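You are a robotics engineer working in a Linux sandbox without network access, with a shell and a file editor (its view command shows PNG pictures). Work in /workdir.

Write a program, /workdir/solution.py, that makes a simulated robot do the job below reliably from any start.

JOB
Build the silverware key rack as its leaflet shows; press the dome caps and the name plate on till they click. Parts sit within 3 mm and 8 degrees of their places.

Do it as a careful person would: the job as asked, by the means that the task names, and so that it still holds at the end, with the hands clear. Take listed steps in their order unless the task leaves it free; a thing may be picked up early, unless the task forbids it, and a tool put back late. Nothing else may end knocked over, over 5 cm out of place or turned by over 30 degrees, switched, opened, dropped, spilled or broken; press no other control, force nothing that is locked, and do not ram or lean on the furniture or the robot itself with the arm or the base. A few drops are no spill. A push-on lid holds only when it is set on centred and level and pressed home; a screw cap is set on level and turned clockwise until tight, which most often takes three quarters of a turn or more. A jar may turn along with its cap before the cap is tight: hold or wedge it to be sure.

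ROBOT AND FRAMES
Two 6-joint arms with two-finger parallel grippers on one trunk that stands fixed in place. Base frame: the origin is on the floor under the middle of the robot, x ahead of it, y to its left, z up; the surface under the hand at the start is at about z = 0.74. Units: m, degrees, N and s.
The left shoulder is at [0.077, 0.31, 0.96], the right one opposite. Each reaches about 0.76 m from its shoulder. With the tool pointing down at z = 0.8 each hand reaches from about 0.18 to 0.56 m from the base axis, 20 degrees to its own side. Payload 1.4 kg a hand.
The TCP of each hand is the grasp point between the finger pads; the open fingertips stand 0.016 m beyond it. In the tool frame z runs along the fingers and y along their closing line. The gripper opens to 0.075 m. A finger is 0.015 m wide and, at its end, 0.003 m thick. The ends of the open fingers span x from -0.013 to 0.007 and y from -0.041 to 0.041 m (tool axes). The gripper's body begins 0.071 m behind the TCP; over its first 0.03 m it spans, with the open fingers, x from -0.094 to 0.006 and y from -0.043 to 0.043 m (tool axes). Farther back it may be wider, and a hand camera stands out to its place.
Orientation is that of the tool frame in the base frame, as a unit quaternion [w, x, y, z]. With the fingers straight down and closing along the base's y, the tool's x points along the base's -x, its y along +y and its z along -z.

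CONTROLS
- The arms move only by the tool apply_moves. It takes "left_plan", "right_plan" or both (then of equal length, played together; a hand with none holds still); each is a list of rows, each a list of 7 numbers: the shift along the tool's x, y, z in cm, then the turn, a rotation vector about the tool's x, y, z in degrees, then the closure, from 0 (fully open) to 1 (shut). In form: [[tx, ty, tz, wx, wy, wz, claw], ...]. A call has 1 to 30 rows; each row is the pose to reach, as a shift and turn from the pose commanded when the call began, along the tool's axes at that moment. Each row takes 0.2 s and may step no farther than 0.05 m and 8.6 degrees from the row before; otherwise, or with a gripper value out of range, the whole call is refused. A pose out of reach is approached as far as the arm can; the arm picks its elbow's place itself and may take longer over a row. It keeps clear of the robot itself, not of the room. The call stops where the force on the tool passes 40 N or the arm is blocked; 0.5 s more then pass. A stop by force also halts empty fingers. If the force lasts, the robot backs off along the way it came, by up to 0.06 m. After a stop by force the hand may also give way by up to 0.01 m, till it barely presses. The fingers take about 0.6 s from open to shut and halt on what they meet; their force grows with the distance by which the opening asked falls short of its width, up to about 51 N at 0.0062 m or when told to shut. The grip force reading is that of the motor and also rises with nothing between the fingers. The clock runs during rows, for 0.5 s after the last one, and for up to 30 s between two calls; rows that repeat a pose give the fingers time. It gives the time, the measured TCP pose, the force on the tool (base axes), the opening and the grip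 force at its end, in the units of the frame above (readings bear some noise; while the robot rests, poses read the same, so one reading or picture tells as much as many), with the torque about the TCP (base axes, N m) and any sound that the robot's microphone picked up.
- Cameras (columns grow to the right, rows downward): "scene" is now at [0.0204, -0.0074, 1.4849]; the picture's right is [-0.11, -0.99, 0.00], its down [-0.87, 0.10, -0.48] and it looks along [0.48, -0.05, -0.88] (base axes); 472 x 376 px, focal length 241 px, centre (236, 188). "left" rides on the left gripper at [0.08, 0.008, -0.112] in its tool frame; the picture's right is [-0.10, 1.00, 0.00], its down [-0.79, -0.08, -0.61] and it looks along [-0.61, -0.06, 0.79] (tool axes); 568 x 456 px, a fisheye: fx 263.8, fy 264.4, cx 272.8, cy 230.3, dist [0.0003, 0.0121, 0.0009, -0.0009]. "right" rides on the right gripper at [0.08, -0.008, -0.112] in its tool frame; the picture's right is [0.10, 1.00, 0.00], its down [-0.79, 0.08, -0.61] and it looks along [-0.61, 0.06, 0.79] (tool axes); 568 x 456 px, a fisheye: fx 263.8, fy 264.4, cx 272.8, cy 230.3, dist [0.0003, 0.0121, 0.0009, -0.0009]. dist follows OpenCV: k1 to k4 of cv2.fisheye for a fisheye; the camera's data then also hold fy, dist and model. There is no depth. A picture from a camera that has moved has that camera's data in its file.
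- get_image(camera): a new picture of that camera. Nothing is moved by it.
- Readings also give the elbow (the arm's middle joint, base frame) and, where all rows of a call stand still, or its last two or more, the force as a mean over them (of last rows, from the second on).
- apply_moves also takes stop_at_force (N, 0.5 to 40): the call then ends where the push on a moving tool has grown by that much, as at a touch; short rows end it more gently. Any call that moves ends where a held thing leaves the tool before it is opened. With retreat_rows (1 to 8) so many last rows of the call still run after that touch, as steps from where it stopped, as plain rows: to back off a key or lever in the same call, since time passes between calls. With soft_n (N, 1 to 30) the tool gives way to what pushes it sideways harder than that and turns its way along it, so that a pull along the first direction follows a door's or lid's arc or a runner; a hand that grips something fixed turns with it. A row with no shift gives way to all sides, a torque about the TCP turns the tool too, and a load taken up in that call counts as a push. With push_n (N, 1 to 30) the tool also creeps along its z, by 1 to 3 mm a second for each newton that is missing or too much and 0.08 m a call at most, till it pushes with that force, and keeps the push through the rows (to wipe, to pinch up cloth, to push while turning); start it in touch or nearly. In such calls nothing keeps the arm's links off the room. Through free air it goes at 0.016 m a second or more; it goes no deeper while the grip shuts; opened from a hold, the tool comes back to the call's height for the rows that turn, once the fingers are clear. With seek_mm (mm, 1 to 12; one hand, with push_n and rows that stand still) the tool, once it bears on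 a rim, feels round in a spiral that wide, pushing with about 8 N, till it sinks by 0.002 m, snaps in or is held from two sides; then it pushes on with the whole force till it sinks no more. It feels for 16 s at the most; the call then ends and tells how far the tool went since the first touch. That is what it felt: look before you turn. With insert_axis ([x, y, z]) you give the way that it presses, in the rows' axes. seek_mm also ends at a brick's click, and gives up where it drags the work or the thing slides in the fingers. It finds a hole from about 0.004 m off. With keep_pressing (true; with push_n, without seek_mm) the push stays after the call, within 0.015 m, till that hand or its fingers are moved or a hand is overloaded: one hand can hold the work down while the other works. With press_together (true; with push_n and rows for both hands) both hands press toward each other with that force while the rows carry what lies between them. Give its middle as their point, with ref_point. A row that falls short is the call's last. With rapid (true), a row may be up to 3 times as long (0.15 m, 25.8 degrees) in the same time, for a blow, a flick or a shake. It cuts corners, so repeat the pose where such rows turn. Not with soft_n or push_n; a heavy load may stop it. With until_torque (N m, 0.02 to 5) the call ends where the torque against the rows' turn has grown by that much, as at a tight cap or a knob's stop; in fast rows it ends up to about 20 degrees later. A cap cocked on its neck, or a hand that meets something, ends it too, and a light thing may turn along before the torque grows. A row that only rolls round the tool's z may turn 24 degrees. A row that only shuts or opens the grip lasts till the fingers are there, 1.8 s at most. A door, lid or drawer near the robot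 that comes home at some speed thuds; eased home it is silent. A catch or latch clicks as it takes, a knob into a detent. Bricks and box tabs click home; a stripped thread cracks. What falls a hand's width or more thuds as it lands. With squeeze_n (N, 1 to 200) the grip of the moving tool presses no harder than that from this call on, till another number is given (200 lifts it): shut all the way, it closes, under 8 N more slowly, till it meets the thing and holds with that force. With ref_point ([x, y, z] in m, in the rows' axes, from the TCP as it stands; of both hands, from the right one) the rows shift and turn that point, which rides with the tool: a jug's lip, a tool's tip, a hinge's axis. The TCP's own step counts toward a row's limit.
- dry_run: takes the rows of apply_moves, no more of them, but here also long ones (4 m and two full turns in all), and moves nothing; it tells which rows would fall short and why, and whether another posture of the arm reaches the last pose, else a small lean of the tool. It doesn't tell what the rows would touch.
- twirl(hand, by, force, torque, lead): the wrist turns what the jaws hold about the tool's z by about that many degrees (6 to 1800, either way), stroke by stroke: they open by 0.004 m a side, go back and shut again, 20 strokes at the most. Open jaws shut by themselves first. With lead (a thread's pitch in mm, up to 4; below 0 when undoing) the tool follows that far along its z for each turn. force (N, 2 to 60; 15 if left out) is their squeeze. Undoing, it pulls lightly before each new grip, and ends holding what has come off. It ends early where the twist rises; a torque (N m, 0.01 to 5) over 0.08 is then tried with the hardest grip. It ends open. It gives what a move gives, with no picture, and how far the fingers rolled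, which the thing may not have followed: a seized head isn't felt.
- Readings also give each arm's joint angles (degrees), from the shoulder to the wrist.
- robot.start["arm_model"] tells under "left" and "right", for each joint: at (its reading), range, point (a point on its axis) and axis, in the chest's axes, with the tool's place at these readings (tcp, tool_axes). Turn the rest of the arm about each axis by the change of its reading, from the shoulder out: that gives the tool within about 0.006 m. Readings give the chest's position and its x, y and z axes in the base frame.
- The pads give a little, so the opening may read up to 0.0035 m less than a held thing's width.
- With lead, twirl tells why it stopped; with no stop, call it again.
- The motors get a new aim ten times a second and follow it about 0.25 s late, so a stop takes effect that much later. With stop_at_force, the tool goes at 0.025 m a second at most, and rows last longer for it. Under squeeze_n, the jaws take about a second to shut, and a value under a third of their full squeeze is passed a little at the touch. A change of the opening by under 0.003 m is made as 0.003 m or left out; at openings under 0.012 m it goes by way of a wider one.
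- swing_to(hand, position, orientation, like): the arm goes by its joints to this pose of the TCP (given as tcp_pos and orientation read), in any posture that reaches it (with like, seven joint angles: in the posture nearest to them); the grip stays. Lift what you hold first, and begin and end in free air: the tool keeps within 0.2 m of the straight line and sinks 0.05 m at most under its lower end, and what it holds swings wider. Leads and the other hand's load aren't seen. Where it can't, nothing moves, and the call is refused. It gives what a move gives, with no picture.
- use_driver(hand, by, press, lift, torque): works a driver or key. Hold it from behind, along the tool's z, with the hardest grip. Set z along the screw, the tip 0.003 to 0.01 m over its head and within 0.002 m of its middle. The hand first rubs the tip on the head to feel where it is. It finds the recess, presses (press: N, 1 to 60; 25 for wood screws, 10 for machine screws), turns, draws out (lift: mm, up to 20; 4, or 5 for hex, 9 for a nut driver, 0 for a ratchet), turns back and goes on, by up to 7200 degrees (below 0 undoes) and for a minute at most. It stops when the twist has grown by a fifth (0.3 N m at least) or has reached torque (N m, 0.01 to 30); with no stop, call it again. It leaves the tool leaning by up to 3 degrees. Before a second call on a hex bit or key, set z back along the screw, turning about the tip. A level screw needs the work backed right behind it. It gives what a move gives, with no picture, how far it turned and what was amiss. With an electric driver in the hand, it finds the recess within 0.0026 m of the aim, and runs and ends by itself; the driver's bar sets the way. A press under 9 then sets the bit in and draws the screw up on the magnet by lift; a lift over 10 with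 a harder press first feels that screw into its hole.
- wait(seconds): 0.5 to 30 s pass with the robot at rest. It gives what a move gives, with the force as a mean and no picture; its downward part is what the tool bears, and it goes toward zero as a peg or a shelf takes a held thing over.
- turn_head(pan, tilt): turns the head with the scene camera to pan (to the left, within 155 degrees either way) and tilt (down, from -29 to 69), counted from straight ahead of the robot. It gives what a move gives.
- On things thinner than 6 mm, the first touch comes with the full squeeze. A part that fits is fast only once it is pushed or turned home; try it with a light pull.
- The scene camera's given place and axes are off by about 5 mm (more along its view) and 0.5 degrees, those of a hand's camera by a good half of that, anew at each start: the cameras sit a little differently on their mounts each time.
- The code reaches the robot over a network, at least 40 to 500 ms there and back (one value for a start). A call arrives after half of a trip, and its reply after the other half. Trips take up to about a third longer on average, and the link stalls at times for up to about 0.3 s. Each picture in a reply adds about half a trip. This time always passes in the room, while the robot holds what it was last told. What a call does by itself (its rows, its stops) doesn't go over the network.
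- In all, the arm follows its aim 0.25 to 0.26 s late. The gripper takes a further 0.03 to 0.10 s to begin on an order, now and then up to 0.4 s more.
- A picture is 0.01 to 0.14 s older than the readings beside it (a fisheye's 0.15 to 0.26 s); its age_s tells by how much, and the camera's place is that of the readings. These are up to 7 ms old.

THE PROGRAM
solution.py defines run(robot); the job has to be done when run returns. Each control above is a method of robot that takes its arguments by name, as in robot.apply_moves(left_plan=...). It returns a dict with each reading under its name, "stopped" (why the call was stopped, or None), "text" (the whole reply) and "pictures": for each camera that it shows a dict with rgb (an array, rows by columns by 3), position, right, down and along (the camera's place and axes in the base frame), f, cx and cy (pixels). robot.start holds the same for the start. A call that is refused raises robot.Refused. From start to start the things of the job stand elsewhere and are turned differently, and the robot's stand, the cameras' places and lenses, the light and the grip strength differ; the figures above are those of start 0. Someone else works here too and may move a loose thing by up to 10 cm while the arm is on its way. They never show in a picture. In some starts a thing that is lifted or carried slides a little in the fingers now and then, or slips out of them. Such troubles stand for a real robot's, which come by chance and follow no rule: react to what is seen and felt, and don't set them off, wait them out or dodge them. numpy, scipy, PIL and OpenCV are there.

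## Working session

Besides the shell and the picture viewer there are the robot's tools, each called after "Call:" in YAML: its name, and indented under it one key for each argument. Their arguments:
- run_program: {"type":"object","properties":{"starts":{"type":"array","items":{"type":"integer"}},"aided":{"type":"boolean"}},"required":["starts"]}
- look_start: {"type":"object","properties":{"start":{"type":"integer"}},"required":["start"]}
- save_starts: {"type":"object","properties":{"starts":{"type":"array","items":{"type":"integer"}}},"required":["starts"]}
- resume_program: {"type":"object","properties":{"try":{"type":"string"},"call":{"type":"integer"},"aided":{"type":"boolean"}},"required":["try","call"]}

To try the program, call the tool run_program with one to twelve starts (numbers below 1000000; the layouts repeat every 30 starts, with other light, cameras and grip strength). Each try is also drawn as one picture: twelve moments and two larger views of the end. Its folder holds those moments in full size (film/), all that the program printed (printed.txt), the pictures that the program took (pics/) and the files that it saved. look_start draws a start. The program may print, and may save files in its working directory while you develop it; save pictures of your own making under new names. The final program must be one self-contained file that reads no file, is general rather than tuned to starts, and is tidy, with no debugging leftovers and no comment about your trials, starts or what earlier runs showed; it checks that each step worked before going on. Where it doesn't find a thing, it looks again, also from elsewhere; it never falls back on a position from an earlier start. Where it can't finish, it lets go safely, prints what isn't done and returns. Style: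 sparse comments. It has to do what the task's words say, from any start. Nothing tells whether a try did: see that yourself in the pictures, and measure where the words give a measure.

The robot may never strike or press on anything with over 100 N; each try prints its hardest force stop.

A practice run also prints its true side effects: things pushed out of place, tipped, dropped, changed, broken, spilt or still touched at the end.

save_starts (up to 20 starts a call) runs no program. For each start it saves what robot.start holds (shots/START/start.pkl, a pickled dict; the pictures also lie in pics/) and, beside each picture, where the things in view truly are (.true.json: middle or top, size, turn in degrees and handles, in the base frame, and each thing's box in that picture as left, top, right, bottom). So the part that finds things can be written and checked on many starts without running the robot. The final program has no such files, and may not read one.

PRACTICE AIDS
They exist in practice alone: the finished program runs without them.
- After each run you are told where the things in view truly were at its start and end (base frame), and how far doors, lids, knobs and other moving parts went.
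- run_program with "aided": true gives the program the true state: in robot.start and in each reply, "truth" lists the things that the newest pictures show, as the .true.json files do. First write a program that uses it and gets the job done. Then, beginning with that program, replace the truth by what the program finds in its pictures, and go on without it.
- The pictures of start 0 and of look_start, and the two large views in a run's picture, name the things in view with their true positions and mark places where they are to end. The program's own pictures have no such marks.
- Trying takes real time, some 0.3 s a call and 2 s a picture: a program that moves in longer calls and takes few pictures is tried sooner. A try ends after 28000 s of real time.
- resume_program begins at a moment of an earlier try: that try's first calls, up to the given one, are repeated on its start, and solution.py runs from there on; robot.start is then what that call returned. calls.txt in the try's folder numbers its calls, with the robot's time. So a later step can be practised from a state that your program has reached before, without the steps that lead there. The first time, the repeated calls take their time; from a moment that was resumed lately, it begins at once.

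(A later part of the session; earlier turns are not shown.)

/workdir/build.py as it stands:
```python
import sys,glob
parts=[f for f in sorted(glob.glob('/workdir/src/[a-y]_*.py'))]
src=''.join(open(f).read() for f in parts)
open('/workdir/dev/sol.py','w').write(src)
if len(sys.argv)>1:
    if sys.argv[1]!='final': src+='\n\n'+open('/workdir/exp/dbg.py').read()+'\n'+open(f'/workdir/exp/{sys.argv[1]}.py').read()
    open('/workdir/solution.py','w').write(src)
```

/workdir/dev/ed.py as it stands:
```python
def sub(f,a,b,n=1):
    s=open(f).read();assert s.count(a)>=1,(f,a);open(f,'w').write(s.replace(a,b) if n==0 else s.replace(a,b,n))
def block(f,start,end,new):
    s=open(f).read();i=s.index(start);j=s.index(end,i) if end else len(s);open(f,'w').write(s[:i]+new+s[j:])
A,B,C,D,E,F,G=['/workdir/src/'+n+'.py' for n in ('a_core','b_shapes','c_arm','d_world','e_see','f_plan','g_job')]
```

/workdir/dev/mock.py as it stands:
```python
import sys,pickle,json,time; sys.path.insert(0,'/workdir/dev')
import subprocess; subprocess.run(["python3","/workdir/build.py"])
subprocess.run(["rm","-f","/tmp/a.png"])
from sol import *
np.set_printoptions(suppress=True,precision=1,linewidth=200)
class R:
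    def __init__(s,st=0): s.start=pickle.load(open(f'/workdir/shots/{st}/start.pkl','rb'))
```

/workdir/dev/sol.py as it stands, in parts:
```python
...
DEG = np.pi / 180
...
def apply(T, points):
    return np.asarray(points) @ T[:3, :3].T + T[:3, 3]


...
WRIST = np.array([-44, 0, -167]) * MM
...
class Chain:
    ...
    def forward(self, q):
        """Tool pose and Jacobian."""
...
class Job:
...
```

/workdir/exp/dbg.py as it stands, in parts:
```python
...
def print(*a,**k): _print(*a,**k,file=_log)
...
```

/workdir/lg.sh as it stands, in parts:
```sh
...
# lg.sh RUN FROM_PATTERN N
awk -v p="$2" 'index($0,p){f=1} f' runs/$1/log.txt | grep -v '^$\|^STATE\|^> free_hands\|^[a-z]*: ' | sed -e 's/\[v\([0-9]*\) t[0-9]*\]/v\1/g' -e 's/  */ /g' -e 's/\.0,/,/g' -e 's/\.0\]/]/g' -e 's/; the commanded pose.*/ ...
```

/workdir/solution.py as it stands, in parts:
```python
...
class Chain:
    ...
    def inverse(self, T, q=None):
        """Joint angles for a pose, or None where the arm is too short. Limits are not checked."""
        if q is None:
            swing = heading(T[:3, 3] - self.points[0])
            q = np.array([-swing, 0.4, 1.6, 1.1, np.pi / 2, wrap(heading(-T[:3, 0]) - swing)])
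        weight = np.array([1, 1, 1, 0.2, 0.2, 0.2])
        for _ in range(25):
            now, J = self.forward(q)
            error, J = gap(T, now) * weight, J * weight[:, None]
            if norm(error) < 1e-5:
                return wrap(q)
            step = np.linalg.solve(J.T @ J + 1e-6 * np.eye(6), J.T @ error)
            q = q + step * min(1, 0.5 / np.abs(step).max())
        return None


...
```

```bash
cd /workdir/dev && python3 - <<'E'
from ds import *
np.set_printoptions(suppress=True,precision=3)
j=Job(R(5));a=j.right;print(a.chain.points)
rng=np.random.default_rng(0)
for e in (24,36,60):
    d=[]
    for _ in range(500):
        q=np.array([rng.uniform(-40,40),rng.uniform(40,90),e,rng.uniform(-10,90),rng.uniform(40,140),rng.uniform(-150,150)])*DEG
        T=a.chain.forward(q)[0];d.append(norm(apply(T,WRIST)-a.chain.points[0]))
    print(e,min(d),max(d))
E
```

```text
[[ 0.06  -0.3    0.919]
 [ 0.077 -0.311  0.96 ]
 [ 0.102 -0.329  1.222]
 [ 0.308 -0.471  1.194]
 [ 0.34  -0.492  1.119]
 [ 0.307 -0.47   1.084]]
24 0.5097472864801738 0.628358388873641
36 0.488922640570634 0.6176936717042432
60 0.4381065805289828 0.5746762805580136
```

```bash
cd /workdir/dev && python3 - <<'E'
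from ed import *
sub(C,"""        if q is None:
            swing = heading""","""        if norm(apply(T, WRIST) - self.points[0]) > 0.65:
            return None
        if q is None:
            swing = heading""")
E
cd .. && python3 build.py full && python3 -c "import ast;ast.parse(open('solution.py').read())"
```

```text
(no output)
```

Call:
run_program:
  starts: [95,125,106,107,111,113,114,115,116,118,119,139]
  aided: true

```text
start 95: the program ran to its end; ended at 1396 s after 604 calls; force stops 1, the hardest at 40 N; side effects: none; picture: runs/033_start95/film.png
truly, at the start (base frame, m): key rack plank middle [0.522, 0.042, 0.749], turned -7.0 degrees; spoon hook middle [0.564, 0.277, 0.769], turned -85.0 degrees; fork hook middle [0.557, 0.397, 0.769], turned -85.0 degrees; fork hook middle [0.562, 0.337, 0.769], turned -85.0 degrees; spoon hook middle [0.57, 0.217, 0.769], turned -85.0 degrees; dome cap middle [0.595, -0.189, 0.747], turned -70.0 degrees; dome cap middle [0.539, -0.338, 0.755], turned -42.0 degrees; dome cap middle [0.485, -0.367, 0.747], turned -143.0 degrees; dome cap middle [0.552, -0.425, 0.747], turned -1.0 degrees; name plate middle [0.595, -0.3, 0.762], turned -90.0 degrees; hook board middle [0.565, 0.307, 0.744], turned -85.0 degrees; trim board middle [0.56, -0.3, 0.75], turned -90.0 degrees
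truly, at the end (base frame, m): key rack plank middle [0.286, 0.022, 0.749], turned 87.0 degrees; spoon hook middle [0.307, -0.084, 0.772], turned 87.0 degrees; fork hook middle [0.307, -0.014, 0.772], turned 87.0 degrees; fork hook middle [0.311, 0.056, 0.772], turned 87.0 degrees; spoon hook middle [0.317, 0.125, 0.772], turned 87.0 degrees; dome cap middle [0.29, -0.013, 0.76], turned 75.0 degrees; dome cap middle [0.297, 0.127, 0.76], turned 163.0 degrees; dome cap middle [0.294, 0.057, 0.76], turned -33.0 degrees; dome cap middle [0.287, -0.083, 0.76], turned -54.0 degrees; name plate middle [0.24, 0.024, 0.753], turned 87.0 degrees; trim board middle [0.561, -0.3, 0.75], turned -90.0 degrees; hook board middle [0.565, 0.307, 0.744], turned -85.0 degrees
fitted 9 views 182 picks 19 snaps 5 real 1439s cpu 75
e held thing left the tool; the commanded pose is now the measured one; s are from after the stop); the commanded pose is now the measured one

start 125: the program ran to its end; ended at 1335 s after 580 calls; force stops 0; side effects: none; picture: runs/033_start125/film.png
truly, at the start (base frame, m): key rack plank middle [0.522, 0.042, 0.749], turned -7.0 degrees; spoon hook middle [0.564, 0.277, 0.769], turned -85.0 degrees; fork hook middle [0.557, 0.397, 0.769], turned -85.0 degrees; fork hook middle [0.562, 0.337, 0.769], turned -85.0 degrees; spoon hook middle [0.57, 0.217, 0.769], turned -85.0 degrees; dome cap middle [0.595, -0.189, 0.747], turned -70.0 degrees; dome cap middle [0.539, -0.338, 0.755], turned -42.0 degrees; dome cap middle [0.485, -0.367, 0.747], turned -143.0 degrees; dome cap middle [0.552, -0.425, 0.747], turned -1.0 degrees; name plate middle [0.595, -0.3, 0.762], turned -90.0 degrees; hook board middle [0.565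, 0.307, 0.744], turned -85.0 degrees; trim board middle [0.56, -0.3, 0.75], turned -90.0 degrees
truly, at the end (base frame, m): key rack plank middle [0.295, 0.029, 0.749], turned 81.0 degrees; spoon hook middle [0.305, -0.079, 0.772], turned 81.0 degrees; fork hook middle [0.312, -0.009, 0.772], turned 81.0 degrees; fork hook middle [0.323, 0.06, 0.772], turned 81.0 degrees; spoon hook middle [0.338, 0.129, 0.772], turned 81.0 degrees; dome cap middle [0.296, -0.007, 0.76], turned 83.0 degrees; dome cap middle [0.318, 0.132, 0.76], turned 158.0 degrees; dome cap middle [0.307, 0.063, 0.76], turned 6.0 degrees; dome cap middle [0.285, -0.076, 0.76], turned 5.0 degrees; name plate middle [0.25, 0.036, 0.753], turned 81.0 degrees; trim board middle [0.561, -0.3, 0.75], turned -90.0 degrees; hook board middle [0.565, 0.307, 0.744], turned -85.0 degrees
fitted 9 views 189 picks 19 snaps 5 real 1422s cpu 77

start 106: the program ran to its end; ended at 1359 s after 631 calls; force stops 0; side effects: none; picture: runs/033_start106/film.png
truly, at the start (base frame, m): key rack plank middle [0.567, -0.064, 0.749], turned -85.0 degrees; spoon hook middle [0.523, 0.247, 0.769], turned -105.0 degrees; fork hook middle [0.558, 0.362, 0.769], turned -105.0 degrees; fork hook middle [0.542, 0.305, 0.769], turned -105.0 degrees; spoon hook middle [0.507, 0.19, 0.769], turned -105.0 degrees; dome cap middle [0.463, -0.462, 0.747], turned -45.0 degrees; dome cap middle [0.397, -0.345, 0.747], turned 43.0 degrees; dome cap middle [0.51, -0.239, 0.747], turned 90.0 degrees; dome cap middle [0.501, -0.419, 0.755], turned 98.0 degrees; name plate middle [0.545, -0.35, 0.762], turned -90.0 degrees; trim board middle [0.51, -0.35, 0.75], turned -90.0 degrees; hook board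 middle [0.534, 0.275, 0.744], turned -105.0 degrees
truly, at the end (base frame, m): key rack plank middle [0.286, 0.017, 0.749], turned 84.0 degrees; spoon hook middle [0.3, -0.09, 0.772], turned 84.0 degrees; fork hook middle [0.304, -0.02, 0.772], turned 84.0 degrees; fork hook middle [0.312, 0.049, 0.772], turned 83.0 degrees; spoon hook middle [0.323, 0.118, 0.772], turned 84.0 degrees; dome cap middle [0.296, 0.051, 0.76], turned 30.0 degrees; dome cap middle [0.288, -0.018, 0.76], turned 97.0 degrees; dome cap middle [0.28, -0.088, 0.76], turned -106.0 degrees; dome cap middle [0.303, 0.121, 0.76], turned 62.0 degrees; name plate middle [0.24, 0.022, 0.753], turned 84.0 degrees; trim board middle [0.51, -0.35, 0.75], turned -90.0 degrees; hook board middle [0.534, 0.275, 0.744], turned -105.0 degrees
fitted 9 views 185 picks 15 snaps 5 real 1433s cpu 86
TROUBLE the plank has moved; e held thing left the tool; the commanded pose is now the measured one; e held thing left the tool; the commanded pose is now the measured one; e held thing left the tool; the commanded pose is now the measured one; e held thing left the tool; the commanded pose is now the measured one; e held thing left the tool; the commanded pose is now the measured one; e held thing left the tool; the commanded pose is now the measured one

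start 107: the program ran to its end; ended at 1164 s after 554 calls; force stops 0; side effects: none; picture: runs/033_start107/film.png
truly, at the start (base frame, m): key rack plank middle [0.496, -0.011, 0.749], turned 163.0 degrees; spoon hook middle [0.53, 0.328, 0.769], turned -89.0 degrees; fork hook middle [0.531, 0.448, 0.769], turned -89.0 degrees; fork hook middle [0.532, 0.388, 0.769], turned -89.0 degrees; spoon hook middle [0.531, 0.268, 0.769], turned -89.0 degrees; dome cap middle [0.557, -0.151, 0.755], turned -110.0 degrees; dome cap middle [0.589, -0.363, 0.747], turned 88.0 degrees; dome cap middle [0.463, -0.305, 0.755], turned 171.0 degrees; dome cap middle [0.498, -0.349, 0.755], turned 20.0 degrees; name plate middle [0.545, -0.25, 0.762], turned -90.0 degrees; hook board middle [0.533, 0.358, 0.744], turned -89.0 degrees; trim board middle [0.51, -0.25, 0.75], turned -90.0 degrees
truly, at the end (base frame, m): key rack plank middle [0.29, 0.017, 0.749], turned 94.0 degrees; spoon hook middle [0.309, 0.123, 0.772], turned 94.0 degrees; fork hook middle [0.315, -0.017, 0.772], turned 93.0 degrees; fork hook middle [0.31, 0.054, 0.772], turned 94.0 degrees; spoon hook middle [0.322, -0.086, 0.772], turned 94.0 degrees; dome cap middle [0.298, -0.018, 0.76], turned 176.0 degrees; dome cap middle [0.303, -0.088, 0.76], turned 108.0 degrees; dome cap middle [0.289, 0.122, 0.76], turned 129.0 degrees; dome cap middle [0.293, 0.052, 0.76], turned 24.0 degrees; name plate middle [0.244, 0.014, 0.753], turned 94.0 degrees; trim board middle [0.508, -0.253, 0.75], turned -89.0 degrees; hook board middle [0.533, 0.358, 0.744], turned -89.0 degrees
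fitted 9 views 179 picks 17 snaps 5 real 1260s cpu 77
e held thing left the tool; the commanded pose is now the measured one; TROUBLE the cap has moved

start 111: the program ran to its end; ended at 1258 s after 530 calls; force stops 0; side effects: none; picture: runs/033_start111/film.png
truly, at the start (base frame, m): key rack plank middle [0.502, -0.013, 0.749], turned 9.0 degrees; spoon hook middle [0.51, 0.214, 0.769], turned -94.0 degrees; fork hook middle [0.521, 0.333, 0.769], turned -94.0 degrees; fork hook middle [0.517, 0.273, 0.769], turned -94.0 degrees; spoon hook middle [0.505, 0.154, 0.769], turned -94.0 degrees; dome cap middle [0.461, -0.172, 0.747], turned 50.0 degrees; dome cap middle [0.457, -0.331, 0.755], turned -23.0 degrees; dome cap middle [0.433, -0.294, 0.747], turned -145.0 degrees; dome cap middle [0.494, -0.283, 0.755], turned -66.0 degrees; name plate middle [0.545, -0.3, 0.762], turned -90.0 degrees; trim board middle [0.51, -0.3, 0.75], turned -90.0 degrees; hook board middle [0.515, 0.243, 0.744], turned -94.0 degrees
truly, at the end (base frame, m): key rack plank middle [0.291, 0.02, 0.749], turned 86.0 degrees; spoon hook middle [0.324, 0.123, 0.772], turned 86.0 degrees; fork hook middle [0.316, 0.054, 0.772], turned 86.0 degrees; fork hook middle [0.311, -0.016, 0.772], turned 87.0 degrees; spoon hook middle [0.309, -0.086, 0.772], turned 86.0 degrees; dome cap middle [0.29, -0.085, 0.76], turned 127.0 degrees; dome cap middle [0.304, 0.124, 0.76], turned -66.0 degrees; dome cap middle [0.299, 0.055, 0.76], turned -137.0 degrees; dome cap middle [0.294, -0.015, 0.76], turned -9.0 degrees; name plate middle [0.245, 0.023, 0.753], turned 86.0 degrees; trim board middle [0.512, -0.305, 0.75], turned -91.0 degrees; hook board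 middle [0.515, 0.247, 0.744], turned -95.0 degrees
fitted 9 views 172 picks 17 snaps 5 real 1334s cpu 78

start 113: the program ran to its end; ended at 1246 s after 545 calls; force stops 0; side effects: none; picture: runs/033_start113/film.png
truly, at the start (base frame, m): key rack plank middle [0.468, -0.013, 0.749], turned -3.0 degrees; spoon hook middle [0.569, 0.315, 0.769], turned -82.0 degrees; fork hook middle [0.532, 0.481, 0.767], turned -61.0 degrees; fork hook middle [0.564, 0.375, 0.769], turned -82.0 degrees; spoon hook middle [0.578, 0.255, 0.769], turned -82.0 degrees; dome cap middle [0.587, -0.341, 0.747], turned 61.0 degrees; dome cap middle [0.496, -0.196, 0.755], turned 80.0 degrees; dome cap middle [0.518, -0.34, 0.755], turned 28.0 degrees; dome cap middle [0.585, -0.189, 0.751], turned -144.0 degrees; name plate middle [0.545, -0.25, 0.762], turned -90.0 degrees; trim board middle [0.51, -0.25, 0.75], turned -90.0 degrees; hook board middle [0.569, 0.345, 0.744], turned -82.0 degrees
truly, at the end (base frame, m): key rack plank middle [0.292, 0.022, 0.749], turned 86.0 degrees; spoon hook middle [0.311, -0.085, 0.772], turned 87.0 degrees; fork hook middle [0.313, -0.015, 0.772], turned 86.0 degrees; fork hook middle [0.317, 0.055, 0.772], turned 86.0 degrees; spoon hook middle [0.325, 0.125, 0.772], turned 86.0 degrees; dome cap middle [0.296, -0.014, 0.76], turned 98.0 degrees; dome cap middle [0.305, 0.126, 0.76], turned -118.0 degrees; dome cap middle [0.3, 0.056, 0.76], turned 46.0 degrees; dome cap middle [0.291, -0.083, 0.76], turned -18.0 degrees; name plate middle [0.246, 0.025, 0.753], turned 86.0 degrees; trim board middle [0.51, -0.25, 0.75], turned -90.0 degrees; hook board middle [0.569, 0.345, 0.744], turned -82.0 degrees
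fitted 9 views 171 picks 16 snaps 5 real 1361s cpu 74
e held thing left the tool; the commanded pose is now the measured one

start 114: the program ran to its end; ended at 1258 s after 542 calls; force stops 0; side effects: none; picture: runs/033_start114/film.png
truly, at the start (base frame, m): key rack plank middle [0.496, 0.103, 0.749], turned -171.0 degrees; spoon hook middle [0.51, 0.339, 0.769], turned -93.0 degrees; fork hook middle [0.586, 0.486, 0.769], turned -13.0 degrees; fork hook middle [0.516, 0.399, 0.769], turned -93.0 degrees; spoon hook middle [0.507, 0.279, 0.769], turned -93.0 degrees; dome cap middle [0.565, -0.314, 0.747], turned -130.0 degrees; dome cap middle [0.474, -0.202, 0.755], turned -131.0 degrees; dome cap middle [0.582, -0.086, 0.755], turned 131.0 degrees; dome cap middle [0.501, -0.303, 0.747], turned 140.0 degrees; name plate middle [0.545, -0.177, 0.762], turned -95.0 degrees; trim board middle [0.511, -0.174, 0.75], turned -95.0 degrees; hook board middle [0.515, 0.369, 0.744], turned -93.0 degrees
truly, at the end (base frame, m): key rack plank middle [0.301, 0.028, 0.749], turned 95.0 degrees; spoon hook middle [0.318, 0.135, 0.772], turned 95.0 degrees; fork hook middle [0.326, -0.004, 0.772], turned 95.0 degrees; fork hook middle [0.32, 0.064, 0.772], turned 95.0 degrees; spoon hook middle [0.335, -0.075, 0.772], turned 95.0 degrees; dome cap middle [0.304, 0.063, 0.76], turned -38.0 degrees; dome cap middle [0.298, 0.133, 0.76], turned 157.0 degrees; dome cap middle [0.31, -0.006, 0.76], turned 39.0 degrees; dome cap middle [0.316, -0.076, 0.76], turned -61.0 degrees; name plate middle [0.255, 0.024, 0.753], turned 95.0 degrees; hook board middle [0.515, 0.369, 0.744], turned -93.0 degrees; trim board middle [0.511,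 -0.174, 0.75], turned -95.0 degrees
fitted 9 views 168 picks 16 snaps 5 real 1327s cpu 74
TROUBLE the plank has moved; e held thing left the tool; the commanded pose is now the measured one

start 115: the program ran to its end; ended at 1012 s after 506 calls; force stops 0; side effects: none; picture: runs/033_start115/film.png
truly, at the start (base frame, m): key rack plank middle [0.474, -0.063, 0.749], turned 137.0 degrees; spoon hook middle [0.539, 0.229, 0.769], turned -75.0 degrees; fork hook middle [0.482, 0.366, 0.769], turned -72.0 degrees; fork hook middle [0.526, 0.288, 0.769], turned -75.0 degrees; spoon hook middle [0.554, 0.171, 0.769], turned -75.0 degrees; dome cap middle [0.587, -0.27, 0.747], turned 55.0 degrees; dome cap middle [0.588, -0.331, 0.747], turned -91.0 degrees; dome cap middle [0.432, -0.301, 0.747], turned 127.0 degrees; dome cap middle [0.544, -0.462, 0.747], turned -7.0 degrees; name plate middle [0.545, -0.35, 0.762], turned -90.0 degrees; trim board middle [0.51, -0.35, 0.75], turned -90.0 degrees; hook board middle [0.534, 0.259, 0.744], turned -75.0 degrees
truly, at the end (base frame, m): key rack plank middle [0.296, 0.011, 0.749], turned 94.0 degrees; spoon hook middle [0.329, -0.091, 0.772], turned 94.0 degrees; fork hook middle [0.321, -0.022, 0.772], turned 93.0 degrees; fork hook middle [0.316, 0.047, 0.772], turned 93.0 degrees; spoon hook middle [0.316, 0.118, 0.772], turned 94.0 degrees; dome cap middle [0.305, -0.023, 0.76], turned 99.0 degrees; dome cap middle [0.309, -0.093, 0.76], turned -27.0 degrees; dome cap middle [0.296, 0.117, 0.76], turned 70.0 degrees; dome cap middle [0.3, 0.047, 0.76], turned 12.0 degrees; name plate middle [0.251, 0.008, 0.753], turned 93.0 degrees; trim board middle [0.509, -0.35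, 0.75], turned -89.0 degrees; hook board middle [0.534, 0.259, 0.744], turned -75.0 degrees
fitted 9 views 171 picks 16 snaps 5 real 1144s cpu 71
TROUBLE the spoon is not home

start 116: the program ran to its end; ended at 2769 s after 1254 calls; force stops 0; side effects: none; picture: runs/033_start116/film.png
truly, at the start (base frame, m): key rack plank middle [0.493, 0.036, 0.749], turned 174.0 degrees; spoon hook middle [0.562, 0.327, 0.769], turned -102.0 degrees; fork hook middle [0.59, 0.444, 0.769], turned -102.0 degrees; fork hook middle [0.577, 0.385, 0.769], turned -102.0 degrees; spoon hook middle [0.55, 0.268, 0.769], turned -102.0 degrees; dome cap middle [0.451, -0.338, 0.755], turned 119.0 degrees; dome cap middle [0.431, -0.191, 0.747], turned 149.0 degrees; dome cap middle [0.534, -0.334, 0.755], turned 61.0 degrees; dome cap middle [0.586, -0.254, 0.75], turned -106.0 degrees; name plate middle [0.545, -0.25, 0.762], turned -90.0 degrees; hook board middle [0.572, 0.355, 0.744], turned -102.0 degrees; trim board middle [0.51, -0.25, 0.75], turned -90.0 degrees
truly, at the end (base frame, m): key rack plank middle [0.291, 0.03, 0.749], turned 89.0 degrees; spoon hook middle [0.319, 0.135, 0.772], turned 88.0 degrees; fork hook middle [0.313, 0.065, 0.772], turned 89.0 degrees; fork hook middle [0.312, -0.005, 0.772], turned 89.0 degrees; spoon hook middle [0.315, -0.076, 0.772], turned 89.0 degrees; dome cap middle [0.296, -0.005, 0.76], turned -168.0 degrees; dome cap middle [0.295, -0.075, 0.76], turned -65.0 degrees; dome cap middle [0.298, 0.135, 0.76], turned 136.0 degrees; dome cap middle [0.297, 0.065, 0.76], turned 100.0 degrees; name plate middle [0.245, 0.031, 0.753], turned 89.0 degrees; trim board middle [0.51, -0.25, 0.75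], turned -90.0 degrees; hook board middle [0.572, 0.355, 0.744], turned -102.0 degrees
fitted 9 views 406 picks 28 snaps 5 real 2938s cpu 157
e held thing left the tool; the commanded pose is now the measured one; e held thing left the tool; the commanded pose is now the measured one; e held thing left the tool; the commanded pose is now the measured one; e held thing left the tool; the commanded pose is now the measured one; e held thing left the tool; the commanded pose is now the measured one; TROUBLE the cap does not go onto its pins; TROUBLE the cap does not go onto its pins; TROUBLE the cap does not go onto its pins

start 118: the program ran to its end; ended at 1356 s after 637 calls; force stops 0; side effects: none; picture: runs/033_start118/film.png
truly, at the start (base frame, m): key rack plank middle [0.471, -0.03, 0.749], turned 14.0 degrees; spoon hook middle [0.527, 0.218, 0.769], turned -108.0 degrees; fork hook middle [0.568, 0.331, 0.769], turned -108.0 degrees; fork hook middle [0.549, 0.274, 0.769], turned -108.0 degrees; spoon hook middle [0.508, 0.161, 0.769], turned -108.0 degrees; dome cap middle [0.588, -0.246, 0.747], turned -31.0 degrees; dome cap middle [0.643, -0.312, 0.747], turned -100.0 degrees; dome cap middle [0.45, -0.35, 0.755], turned -89.0 degrees; dome cap middle [0.507, -0.373, 0.755], turned 147.0 degrees; name plate middle [0.537, -0.288, 0.762], turned -90.0 degrees; trim board middle [0.502, -0.288, 0.75], turned -90.0 degrees; hook board middle [0.54, 0.245, 0.744], turned -108.0 degrees
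truly, at the end (base frame, m): key rack plank middle [0.287, 0.023, 0.749], turned 88.0 degrees; spoon hook middle [0.316, 0.127, 0.772], turned 88.0 degrees; fork hook middle [0.308, -0.012, 0.772], turned 88.0 degrees; fork hook middle [0.311, 0.057, 0.772], turned 88.0 degrees; spoon hook middle [0.31, -0.083, 0.772], turned 88.0 degrees; dome cap middle [0.292, -0.012, 0.76], turned 11.0 degrees; dome cap middle [0.29, -0.082, 0.76], turned -38.0 degrees; dome cap middle [0.297, 0.128, 0.76], turned -136.0 degrees; dome cap middle [0.294, 0.058, 0.76], turned 144.0 degrees; name plate middle [0.241, 0.025, 0.753], turned 88.0 degrees; trim board middle [0.502, -0.288, 0.75], turned -90.0 degrees; hook board middle [0.54, 0.245, 0.744], turned -108.0 degrees
fitted 9 views 198 picks 15 snaps 5 real 1490s cpu 77
e held thing left the tool; the commanded pose is now the measured one; TROUBLE the plate is not in the hand; TROUBLE the cap does not go onto its pins

start 119: the program ran to its end; ended at 1175 s after 499 calls; force stops 0; side effects: none; picture: runs/033_start119/film.png
truly, at the start (base frame, m): key rack plank middle [0.477, 0.018, 0.749], turned 6.0 degrees; spoon hook middle [0.506, 0.305, 0.769], turned -90.0 degrees; fork hook middle [0.495, 0.475, 0.766], turned -118.0 degrees; fork hook middle [0.51, 0.365, 0.769], turned -90.0 degrees; spoon hook middle [0.56, 0.196, 0.767], turned -5.0 degrees; dome cap middle [0.552, -0.151, 0.755], turned 40.0 degrees; dome cap middle [0.447, -0.292, 0.755], turned -97.0 degrees; dome cap middle [0.548, -0.359, 0.747], turned 88.0 degrees; dome cap middle [0.443, -0.359, 0.747], turned -42.0 degrees; name plate middle [0.544, -0.235, 0.762], turned -96.0 degrees; hook board middle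 [0.51, 0.335, 0.744], turned -90.0 degrees; trim board middle [0.509, -0.231, 0.75], turned -96.0 degrees
truly, at the end (base frame, m): key rack plank middle [0.295, 0.025, 0.749], turned 87.0 degrees; spoon hook middle [0.315, -0.082, 0.772], turned 87.0 degrees; fork hook middle [0.319, 0.058, 0.772], turned 87.0 degrees; fork hook middle [0.316, -0.012, 0.772], turned 88.0 degrees; spoon hook middle [0.326, 0.128, 0.772], turned 87.0 degrees; dome cap middle [0.299, -0.011, 0.76], turned -39.0 degrees; dome cap middle [0.306, 0.129, 0.76], turned -149.0 degrees; dome cap middle [0.296, -0.081, 0.76], turned 68.0 degrees; dome cap middle [0.303, 0.059, 0.76], turned 90.0 degrees; name plate middle [0.249, 0.027, 0.753], turned 87.0 degrees; trim board middle [0.509, -0.231, 0.75], turned -96.0 degrees; hook board middle [0.51, 0.335, 0.744], turned -90.0 degrees
fitted 9 views 163 picks 14 snaps 5 real 1284s cpu 62

start 139: the program ran to its end; ended at 931 s after 375 calls; force stops 0; side effects: none; picture: runs/033_start139/film.png
truly, at the start (base frame, m): key rack plank middle [0.466, -0.064, 0.749], turned 178.0 degrees; spoon hook middle [0.51, 0.218, 0.769], turned -88.0 degrees; fork hook middle [0.442, 0.37, 0.77], turned -104.0 degrees; fork hook middle [0.612, 0.3, 0.752], turned 85.0 degrees; spoon hook middle [0.512, 0.159, 0.769], turned -88.0 degrees; dome cap middle [0.499, -0.461, 0.747], turned 29.0 degrees; dome cap middle [0.492, -0.292, 0.755], turned 56.0 degrees; dome cap middle [0.478, -0.374, 0.755], turned -90.0 degrees; dome cap middle [0.586, -0.416, 0.747], turned 1.0 degrees; name plate middle [0.545, -0.35, 0.762], turned -90.0 degrees; trim board middle [0.51, -0.35, 0.75], turned -90.0 degrees; hook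 board middle [0.512, 0.249, 0.744], turned -88.0 degrees
truly, at the end (base frame, m): key rack plank middle [0.275, 0.02, 0.749], turned 95.0 degrees; spoon hook middle [0.51, 0.218, 0.769], turned -88.0 degrees; fork hook middle [0.3, -0.013, 0.772], turned 95.0 degrees; fork hook middle [0.209, 0.356, 0.752], turned 62.0 degrees; spoon hook middle [0.512, 0.159, 0.769], turned -88.0 degrees; dome cap middle [0.499, -0.461, 0.747], turned 29.0 degrees; dome cap middle [0.492, -0.292, 0.755], turned 56.0 degrees; dome cap middle [0.478, -0.374, 0.755], turned -90.0 degrees; dome cap middle [0.586, -0.416, 0.747], turned 1.0 degrees; name plate middle [0.229, 0.016, 0.753], turned 95.0 degrees; trim board middle [0.51, -0.35, 0.75], turned -90.0 degrees; hook board middle [0.512, 0.249, 0.744], turned -88.0 degrees
fitted 2 views 105 picks 11 snaps 1 real 924s cpu 118
TROUBLE the plank has moved; e held thing left the tool; the commanded pose is now the measured one; e held thing left the tool; the commanded pose is now the measured one; e held thing left the tool; the commanded pose is now the measured one; TROUBLE the fork has moved; TROUBLE the fork is not in the hand; TEXT heard: thud; TROUBLE a pose was out of reach
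```

```bash
cd /workdir && awk '/MOUNT fork/{n++} n>=2' runs/033_start139/log.txt | grep -v '^$\|^STATE\|^> free_hands\|^[a-z]*: \|TRUE fork hook \[0.3,' | sed -e 's/\[v\([0-9]*\) t[0-9]*\]/v\1/g' -e 's/  */ /g' -e 's/\.0,/,/g' -e 's/\.0\]/]/g' -e 's/; the commanded pose.*//' | cut -c1-260 | head -90
```

```text
=== MOUNT fork [35. -6. 0.]
v57 p54/54 v58 detect []
v59 p48/48 v60 detect [('spoon', [517, 140, 758], 0, 0.7), ('spoon', [518, 200, 758], 0, 0.66), ('spoon', [612, 287, 757], 88, 0.51)]
v61 v62 detect [('fork', [617, 278, 753], 82, 0.5)]
> pick left
v63 settle [2.9 0.4 5.9] v64 
 TROUBLE the fork has moved
v65 p162/162 
=== MOUNT fork [35. -6. 0.]
v66 v67 detect [('spoon', [516, 200, 758], 0, 0.68), ('spoon', [515, 140, 758], 0, 0.66)]
v68 v69 detect [('spoon', [515, 200, 759], 0, 0.7), ('spoon', [515, 140, 758], 0, 0.69), ('spoon', [629, 295, 759], 81, 0.5)]
v70 v71 detect [('fork', [632, 283, 753], 92, 0.47)]
> pick left
v72 settle [ 0.7 -2.2 -0.4] v73 settle [ 1.7 -1.3 2.5] v74 o3.0 held pad [ 4.8 -62.5 22.5] up [-48.2 -2.3] m 0.31
> set_down left
v75 o3.0 settle [-9.5 0.5 -4.2] > let_go left
v76 p63/63 v77 p28/28 detect [('fork', [319, 285, 751], 90, 0.58)]
> pick left
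v78 p18/21 settle [ 0.6 0.6 -1.9] v79 p5/7 settle [-0.2 0.6 -0.3] 
 TROUBLE the fork is not in the hand
v80 p162/162 
=== MOUNT fork [35. -6. 0.]
 TEXT heard: thud
v81 p93/93 v82 p49/49 detect [('spoon', [516, 141, 758], 0, 0.63), ('spoon', [517, 201, 758], 0, 0.57)]
v83 p44/44 v84 detect [('spoon', [516, 140, 758], 0, 0.67), ('spoon', [515, 200, 758], 0, 0.59), ('fork', [670, 425, 754], 59, 0.45)]
v85 p88/88 v86 p67/67 detect [('spoon', [216, 343, 756], 92, 0.65), ('spoon', [516, 141, 758], 0, 0.54), ('spoon', [515, 201, 758], 0, 0.53)]
v87 p44/44 v88 p21/22 detect [('fork', [218, 352, 753], 80, 0.65)]
> pick left
 TROUBLE a pose was out of reach
v89 p162/162 
=== MOUNT fork [35. -6. 0.]
v90 p43/43 v91 p5/7 detect [('fork', [220, 352, 753], 81, 0.57)]
> pick left
 TROUBLE a pose was out of reach
v92 p162/163 
=== MOUNT fork [35. -6. 0.]
v93 p44/44 v94 p6/8 detect [('fork', [220, 352, 753], 78, 0.58)]
> pick left
 TROUBLE a pose was out of reach
v95 p161/161 
=== MOUNT fork [35. -6. 0.]
v96 p44/44 v97 p3/6 detect [('fork', [220, 352, 753], 83, 0.52)]
> pick left
v98 
 TROUBLE the fork has moved
v99 p163/163 
=== MOUNT fork [35. -6. 0.]
v100 p46/56 
 TROUBLE a pose was out of reach
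v101 p161/162 
=== MOUNT fork [35. -6. 0.]
v102 p48/54 v103 p62/62 detect [('spoon', [217, 342, 757], 77, 0.52)]
v104 p43/43 v105 p21/23 detect [('fork', [220, 352, 753], 80, 0.63)]
> pick right
 TROUBLE a pose was out of reach
Not fitted: fork, spoon, spoon, cap, cap, cap, cap
```

```bash
cd /workdir/dev && python3 vw.py 033_start139 72:140,90,440,300 73 74 75 78 79 80:0,0,568,320 88 98
```

```text
(no output)
```

View /tmp/a.png

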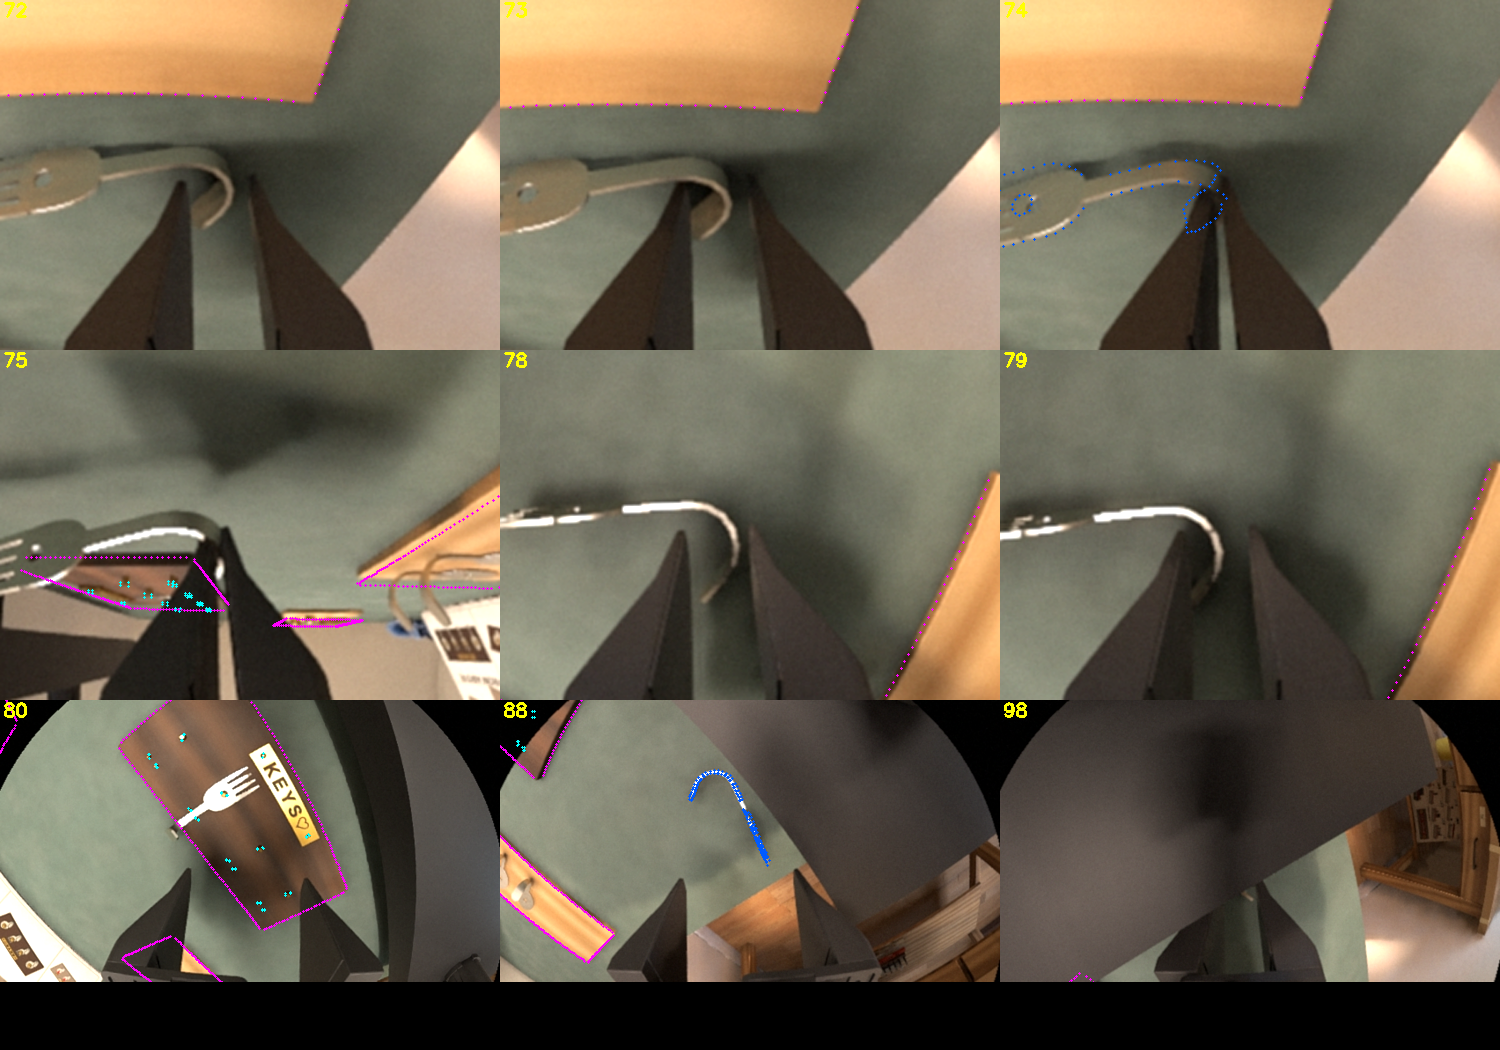

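```bash
cd /workdir && grep -ho " o[0-5]\.[0-9] *held pad \[[^]]*\]" runs/0[23]*/log.txt | sort | awk '{print}' | head -40; grep -c "not in the hand" runs/03[23]*/log.txt | grep -v ":0"; grep -n " 6[0-9][0-9]\.[0-9] s\| 7[0-2][0-9]\.[0-9] s" runs/033_start139/calls.txt | head -5; grep -n "v79 \|v80 \|v81 " runs/033_start139/log.txt | cut -c1-200; sed -n 1,12p runs/033_start139/calls.txt
```

```text
 o1.7   held pad [  7.5 -63.3  15.9]
 o2.7   held pad [  6.8 -64.3  22.3]
 o3.0   held pad [  4.8 -62.5  22.5]
 o3.0   held pad [  4.8 -64.1  18.9]
 o3.8   held pad [  6.1 -64.   19.2]
 o4.8   held pad [  5.4 -59.4  18.7]
 o5.7   held pad [  0.2 -64.2  25.2]
runs/032_start101/log.txt:2
runs/033_start116/log.txt:2
runs/033_start118/log.txt:2
runs/033_start139/log.txt:2
254:254 602.0 s apply_moves
255:255 602.2 s get_image
256:256 607.4 s apply_moves
257:257 610.1 s apply_moves
258:258 610.3 s get_image
93:[v78 t680] p18/21 settle [ 0.6  0.6 -1.9] [v79 t688] p5/7 settle [-0.2  0.6 -0.3] 
98:[v80 t708] p162/162 
102:[v81 t715] p93/93 [v82 t718] p49/49   detect [('spoon', [516.0, 141.0, 758.0], 0, 0.63), ('spoon', [517.0, 201.0, 758.0], 0, 0.57)]
1 1.9 s apply_moves
2 4.8 s apply_moves
3 6.1 s turn_head
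4 7.3 s wait
5 7.5 s get_image
6 14.3 s apply_moves
7 14.5 s get_image
8 17.7 s apply_moves
9 18.0 s get_image
10 29.2 s apply_moves
11 33.8 s apply_moves
12 34.0 s get_image
```

```bash
cd /workdir && awk '/MOUNT cap/{f=1} f' runs/033_start116/log.txt | grep -v '^$\|^STATE\|^> free_hands\|^[a-z]*: \|TRUE' | sed -e 's/\[v\([0-9]*\) t[0-9]*\]/v\1/g' -e 's/  */ /g' -e 's/\.0,/,/g' -e 's/\.0\]/]/g' -e 's/; the commanded pose.*//' | grep -n "TROUBLE\|MOUNT\|snap" | cut -c1-100
```

```text
1:=== MOUNT cap [105. -6. 2.3]
21: TROUBLE the cap does not go onto its pins
33:=== MOUNT cap [105. -6. 2.3]
59: TROUBLE the cap does not go onto its pins
71:=== MOUNT cap [105. -6. 2.3]
92: TROUBLE the cap does not go onto its pins
105:=== MOUNT cap [105. -6. 2.3]
126: TROUBLE the cap does not go onto its pins
138:=== MOUNT cap [105. -6. 2.3]
159: TROUBLE the cap does not go onto its pins
171:=== MOUNT cap [105. -6. 2.3]
178: TROUBLE stopped in row 12 (right hand): the held thing left the tool
188:=== MOUNT cap [105. -6. 2.3]
193: TROUBLE the cap is not in the hand
203:=== MOUNT cap [105. -6. 2.3]
219: TEXT heard: snap
222:=== MOUNT cap [35. -6. 2.3]
238: TEXT heard: snap
241:=== MOUNT cap [-35. -6. 2.3]
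260: TEXT heard: snap
263:=== MOUNT cap [-105. -6. 2.3]
277: TEXT heard: snap
```

```bash
cd /workdir && awk '/MOUNT cap/{f=1} f' runs/033_start116/log.txt | grep -v '^$\|^STATE\|^> free_hands\|^[a-z]*: ' | sed -e 's/\[v\([0-9]*\) t[0-9]*\]/v\1/g' -e 's/  */ /g' -e 's/\.0,/,/g' -e 's/\.0\]/]/g' -e 's/; the commanded pose.*//' | head -64 | cut -c1-210
```

```text
=== MOUNT cap [105. -6. 2.3]
v145 v146 p15/18 detect [('cap', [540, -322, 757], 0, 0.83), ('cap', [458, -329, 760], 26, 0.69), ('cap', [592, -239, 752], 20, 0.61)]
> pick right
v147 settle [-0.3 -6. -7.7] v148 settle [ 0.1 -5.1 -3.2] v149 o16.5 held pad [-1.8 -4.6 8.2] up [-0.4 0.1] m 0.59
> thread right
v150 p111/112 o16.2 held pad [-2.2 -4.4 8.2] up [-0.4 0.1] m 0.42 on plank [92.5 -1.3 1.7] [ 1.1 2.9 -30.3]
settle [ -6.8 -13.8 -10.2] v151 p111/111 o16.2 held pad [-2.3 -4.3 8.2] up [-0.4 0.1] m 0.41 on plank [93.3 -1.9 1.7] [ 2.1 2.9 -29.9]
settle [ 8.9 -2.9 -9.9] v152 p107/109 o16.2 held pad [-2.1 -4.3 8.2] up [-0.4 0.1] m 0.24 on plank [93. -7.3 1.4] [ -0.6 -0.1 -29.4]
v153 p111/113 o16.2 held pad [-2.3 -4.4 8.3] up [-0.4 0.1] m 0.26 on plank [93.1 -7.1 1.5] [ 1. 2.1 -30.6]
v154 p110/112 o16.2 held pad [-2.3 -4.4 8.3] up [-0.4 0.1] m 0.24 on plank [93.2 -7.1 1.5] [ 0.8 2.1 -30.5]
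settle [ 2.6 -11.5 -10.1] v155 p110/111 o16.2 held pad [-2.4 -4.6 8.4] up [-0.4 0.1] m 0.24 on plank [93.2 -8. 1.6] [ 0.5 2.2 -30.8]
v156 p112/112 o16.2 held pad [-2.1 -4.4 8.2] up [-0.4 0.1] m 0.25 on plank [92.9 -8. 1.6] [ 0.7 1.8 -30.6]
v157 p112/112 o16.2 held pad [-2.1 -4.4 8.2] up [-0.4 0.1] m 0.29 on plank [92.9 -8. 1.6] [ 0.6 1.9 -30.5]
settle [ 7.5 -1.7 -10.3] v158 p109/109 o16.2 held pad [-2.1 -4.4 8.2] up [-0.4 0.1] m 0.52 on plank [105.4 -17.9 1.5] [ -0. -0.4 -30.9]
settle [ 9.8 -3.5 -10. ] v159 p110/114 o16.2 held pad [-2.1 -4.3 8.2] up [-0.4 0.1] m 0.35 on plank [102.6 -17.6 2. ] [ -0.7 -0.2 -31.6]
v160 p110/112 o16.2 held pad [-2.1 -4.3 8.2] up [-0.4 0.1] m 0.30 on plank [102.4 -17.6 1.4] [ -0.1 -0.5 -31.4]
v161 p109/110 o16.2 held pad [-2.1 -4.3 8.2] up [-0.4 0.1] m 0.28 on plank [102.5 -17.6 1.4] [ -0. -0.2 -31.3]
settle [ 9.8 -4.6 -10.3] v162 p110/111 o16.2 held pad [-2. -4.3 8.1] up [-0.4 0.1] m 0.33 on plank [100.4 -17.4 1.4] [ -0.4 0.4 -31.4]
v163 p110/111 o16.2 held pad [-2. -4.3 8.2] up [-0.4 0.1] m 0.30 on plank [100.4 -17.4 1.3] [ -0.3 -0.3 -31.4]
v164 p110/110 o16.2 held pad [-2. -4.4 8.2] up [-0.4 0.1] m 0.36 on plank [100.4 -17.5 1.3] [ -0.3 -0.3 -31.4]
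 TROUBLE the cap does not go onto its pins
 TRUE dome cap [0.317, 0.121, 0.76] 108.0 2 [0.753, 0.768] rel [ 95.2 -13.3 10. ] 19
> set_down right
v165 p50/52 o16.2 settle [-1.6 -4. -3.2] > let_go right
v166 p149/149 > check_hooks
> sits left
v167 p102/104 v168 p148/148 = True
> sits left
v169 p120/122 v170 p182/182 = True
> sits left
v171 p91/92 v172 p108/108 = True
> sits left
v173 p113/120 v174 p182/183 = True
=== MOUNT cap [105. -6. 2.3]
v175 p146/146 v176 p175/175 detect []
v177 p11/16 v178 p90/99 detect [('cap', [435, -181, 749], 0, 0.78)]
> pick right
v179 p29/29 settle [-2.5 -5.8 -7.8] v180 p24/24 settle [-1.4 -6.1 -3.3] v181 p26/26 o16.5 held pad [ 0.1 -4.9 7.7] up [ 0.5 -0.1] m 0.21
> set_down right
v182 p46/46 o16.5 settle [-3.2 -4.3 -1.7] > let_go right
v183 p28/28 v184 p58/58 detect [('cap', [330, -267, 749], 0, 0.8), ('cap', [326, -305, 748], 0, 0.8)]
> pick right
v185 p57/57 settle [-2.1 -5.6 -7.3] v186 p41/43 settle [-2. -5.3 -3.4] v187 p67/68 o16.8 held pad [-1.6 -2.8 7.8] up [ 1. -0.1] m 0.26
> thread right
v188 p109/110 o16.8 held pad [-1.5 -2. 7.8] up [ 1. -0.1] m 0.32 on plank [87.9 -3. 2.1] [ -2.8 3.6 -150.8]
settle [ -4.1 -16.2 -9.4] v189 p106/108 h12/31 o16.8 held pad [-1.5 -1.5 7.9] up [ 1. -0.1] m 0.08 on plank [ 96.2 -12.9 1.9] [ -0.2 0.2 -150.3]
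settle [11.6 -1.5 -9.4] v190 p104/105 h13/33 o16.8 held pad [-1.7 -1.4 7.7] up [ 1. -0.1] m 0.19 on plank [100.5 -17.2 2.3] [ -0. -1.5 -151.4]
v191 p104/104 h13/33 o16.8 held pad [-1.7 -1.6 7.7] up [ 1. -0.1] m 0.18 on plank [100.6 -17.3 1.9] [ 0.1 -0.4 -151.2]
v192 p105/105 h13/33 o16.8 held pad [-1.7 -1.9 7.7] up [ 1. -0.1] m 0.13 on plank [100.8 -17.5 1.9] [ 0. -0.5 -151.3]
settle [ 10.2 -5.6 -10.1] v193 p104/104 h12/32 o16.8 held pad [-1.6 -1.8 7.8] up [ 1. -0.1] m 0.14 on plank [ 99.6 -16.8 1.9] [ -0.3 -0.5 -151.4]
v194 p105/105 h12/32 o16.8 held pad [-1.7 -1.5 7.8] up [ 1. -0.1] m 0.09 on plank [ 99.4 -16.4 1.8] [ -0.5 -0.1 -151.2]
v195 p105/105 h12/32 o16.8 held pad [-1.6 -1.3 7.8] up [ 1. -0.1] m 0.12 on plank [ 99.3 -16.3 1.8] [ -0.3 -0.3 -151.1]
settle [ 5.4 -3.8 -4.9] v196 p107/107 h15/38 o16.8 held pad [-1.6 -0.4 7.9] up [ 1. -0.] m 0.30 on plank [104.3 -14.2 6.8] [ 0.1 0.5 -150.6]
settle [ 7. -3.2 -3.3] v197 p107/107 h15/38 o16.8 held pad [-0.6 -0.1 6.8] up [ 1. -0.] m 0.28 on plank [102.4 -12.3 7.8] [ 0.3 0.1 -150.8]
v198 p107/107 h15/38 o16.8 held pad [-0.6 0. 6.8] up [ 1. -0.] m 0.23 on plank [102.5 -12.1 7.8] [ 0.5 0.5 -150.6]
v199 p107/107 h15/38 o16.8 held pad [-0.7 0.2 6.8] up [ 1. -0.] m 0.25 on plank [102.4 -11.9 7.8] [ 0.6 0.4 -150.7]
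settle [ 6. -3.4 -4. ] v200 p106/106 o16.8 held pad [-0.4 0.4 7. ] up [ 1. -0.] m 0.15 on plank [101.9 -11.2 7.8] [ 0.1 0.3 -150.8]
v201 p106/106 o16.8 held pad [-0.6 0.6 6.8] up [ 1. -0.] m 0.10 on plank [101.8 -11.1 7.9] [ 0.2 0.6 -150.7]
v202 p106/106 o16.8 held pad [-0.6 0.6 6.8] up [ 1. -0.] m 0.12 on plank [102. -11.1 7.8] [ 0.5 0.4 -150.7]
 TROUBLE the cap does not go onto its pins
 TRUE dome cap [0.318, 0.136, 0.765] 129.0 1 [0.758, 0.773] rel [ 99.2 -12.3 15. ] 40
> set_down right
v203 p76/82 o16.8 settle [ 0.9 -5.1 -1.9] > let_go right
v204 p143/143 > check_hooks
```

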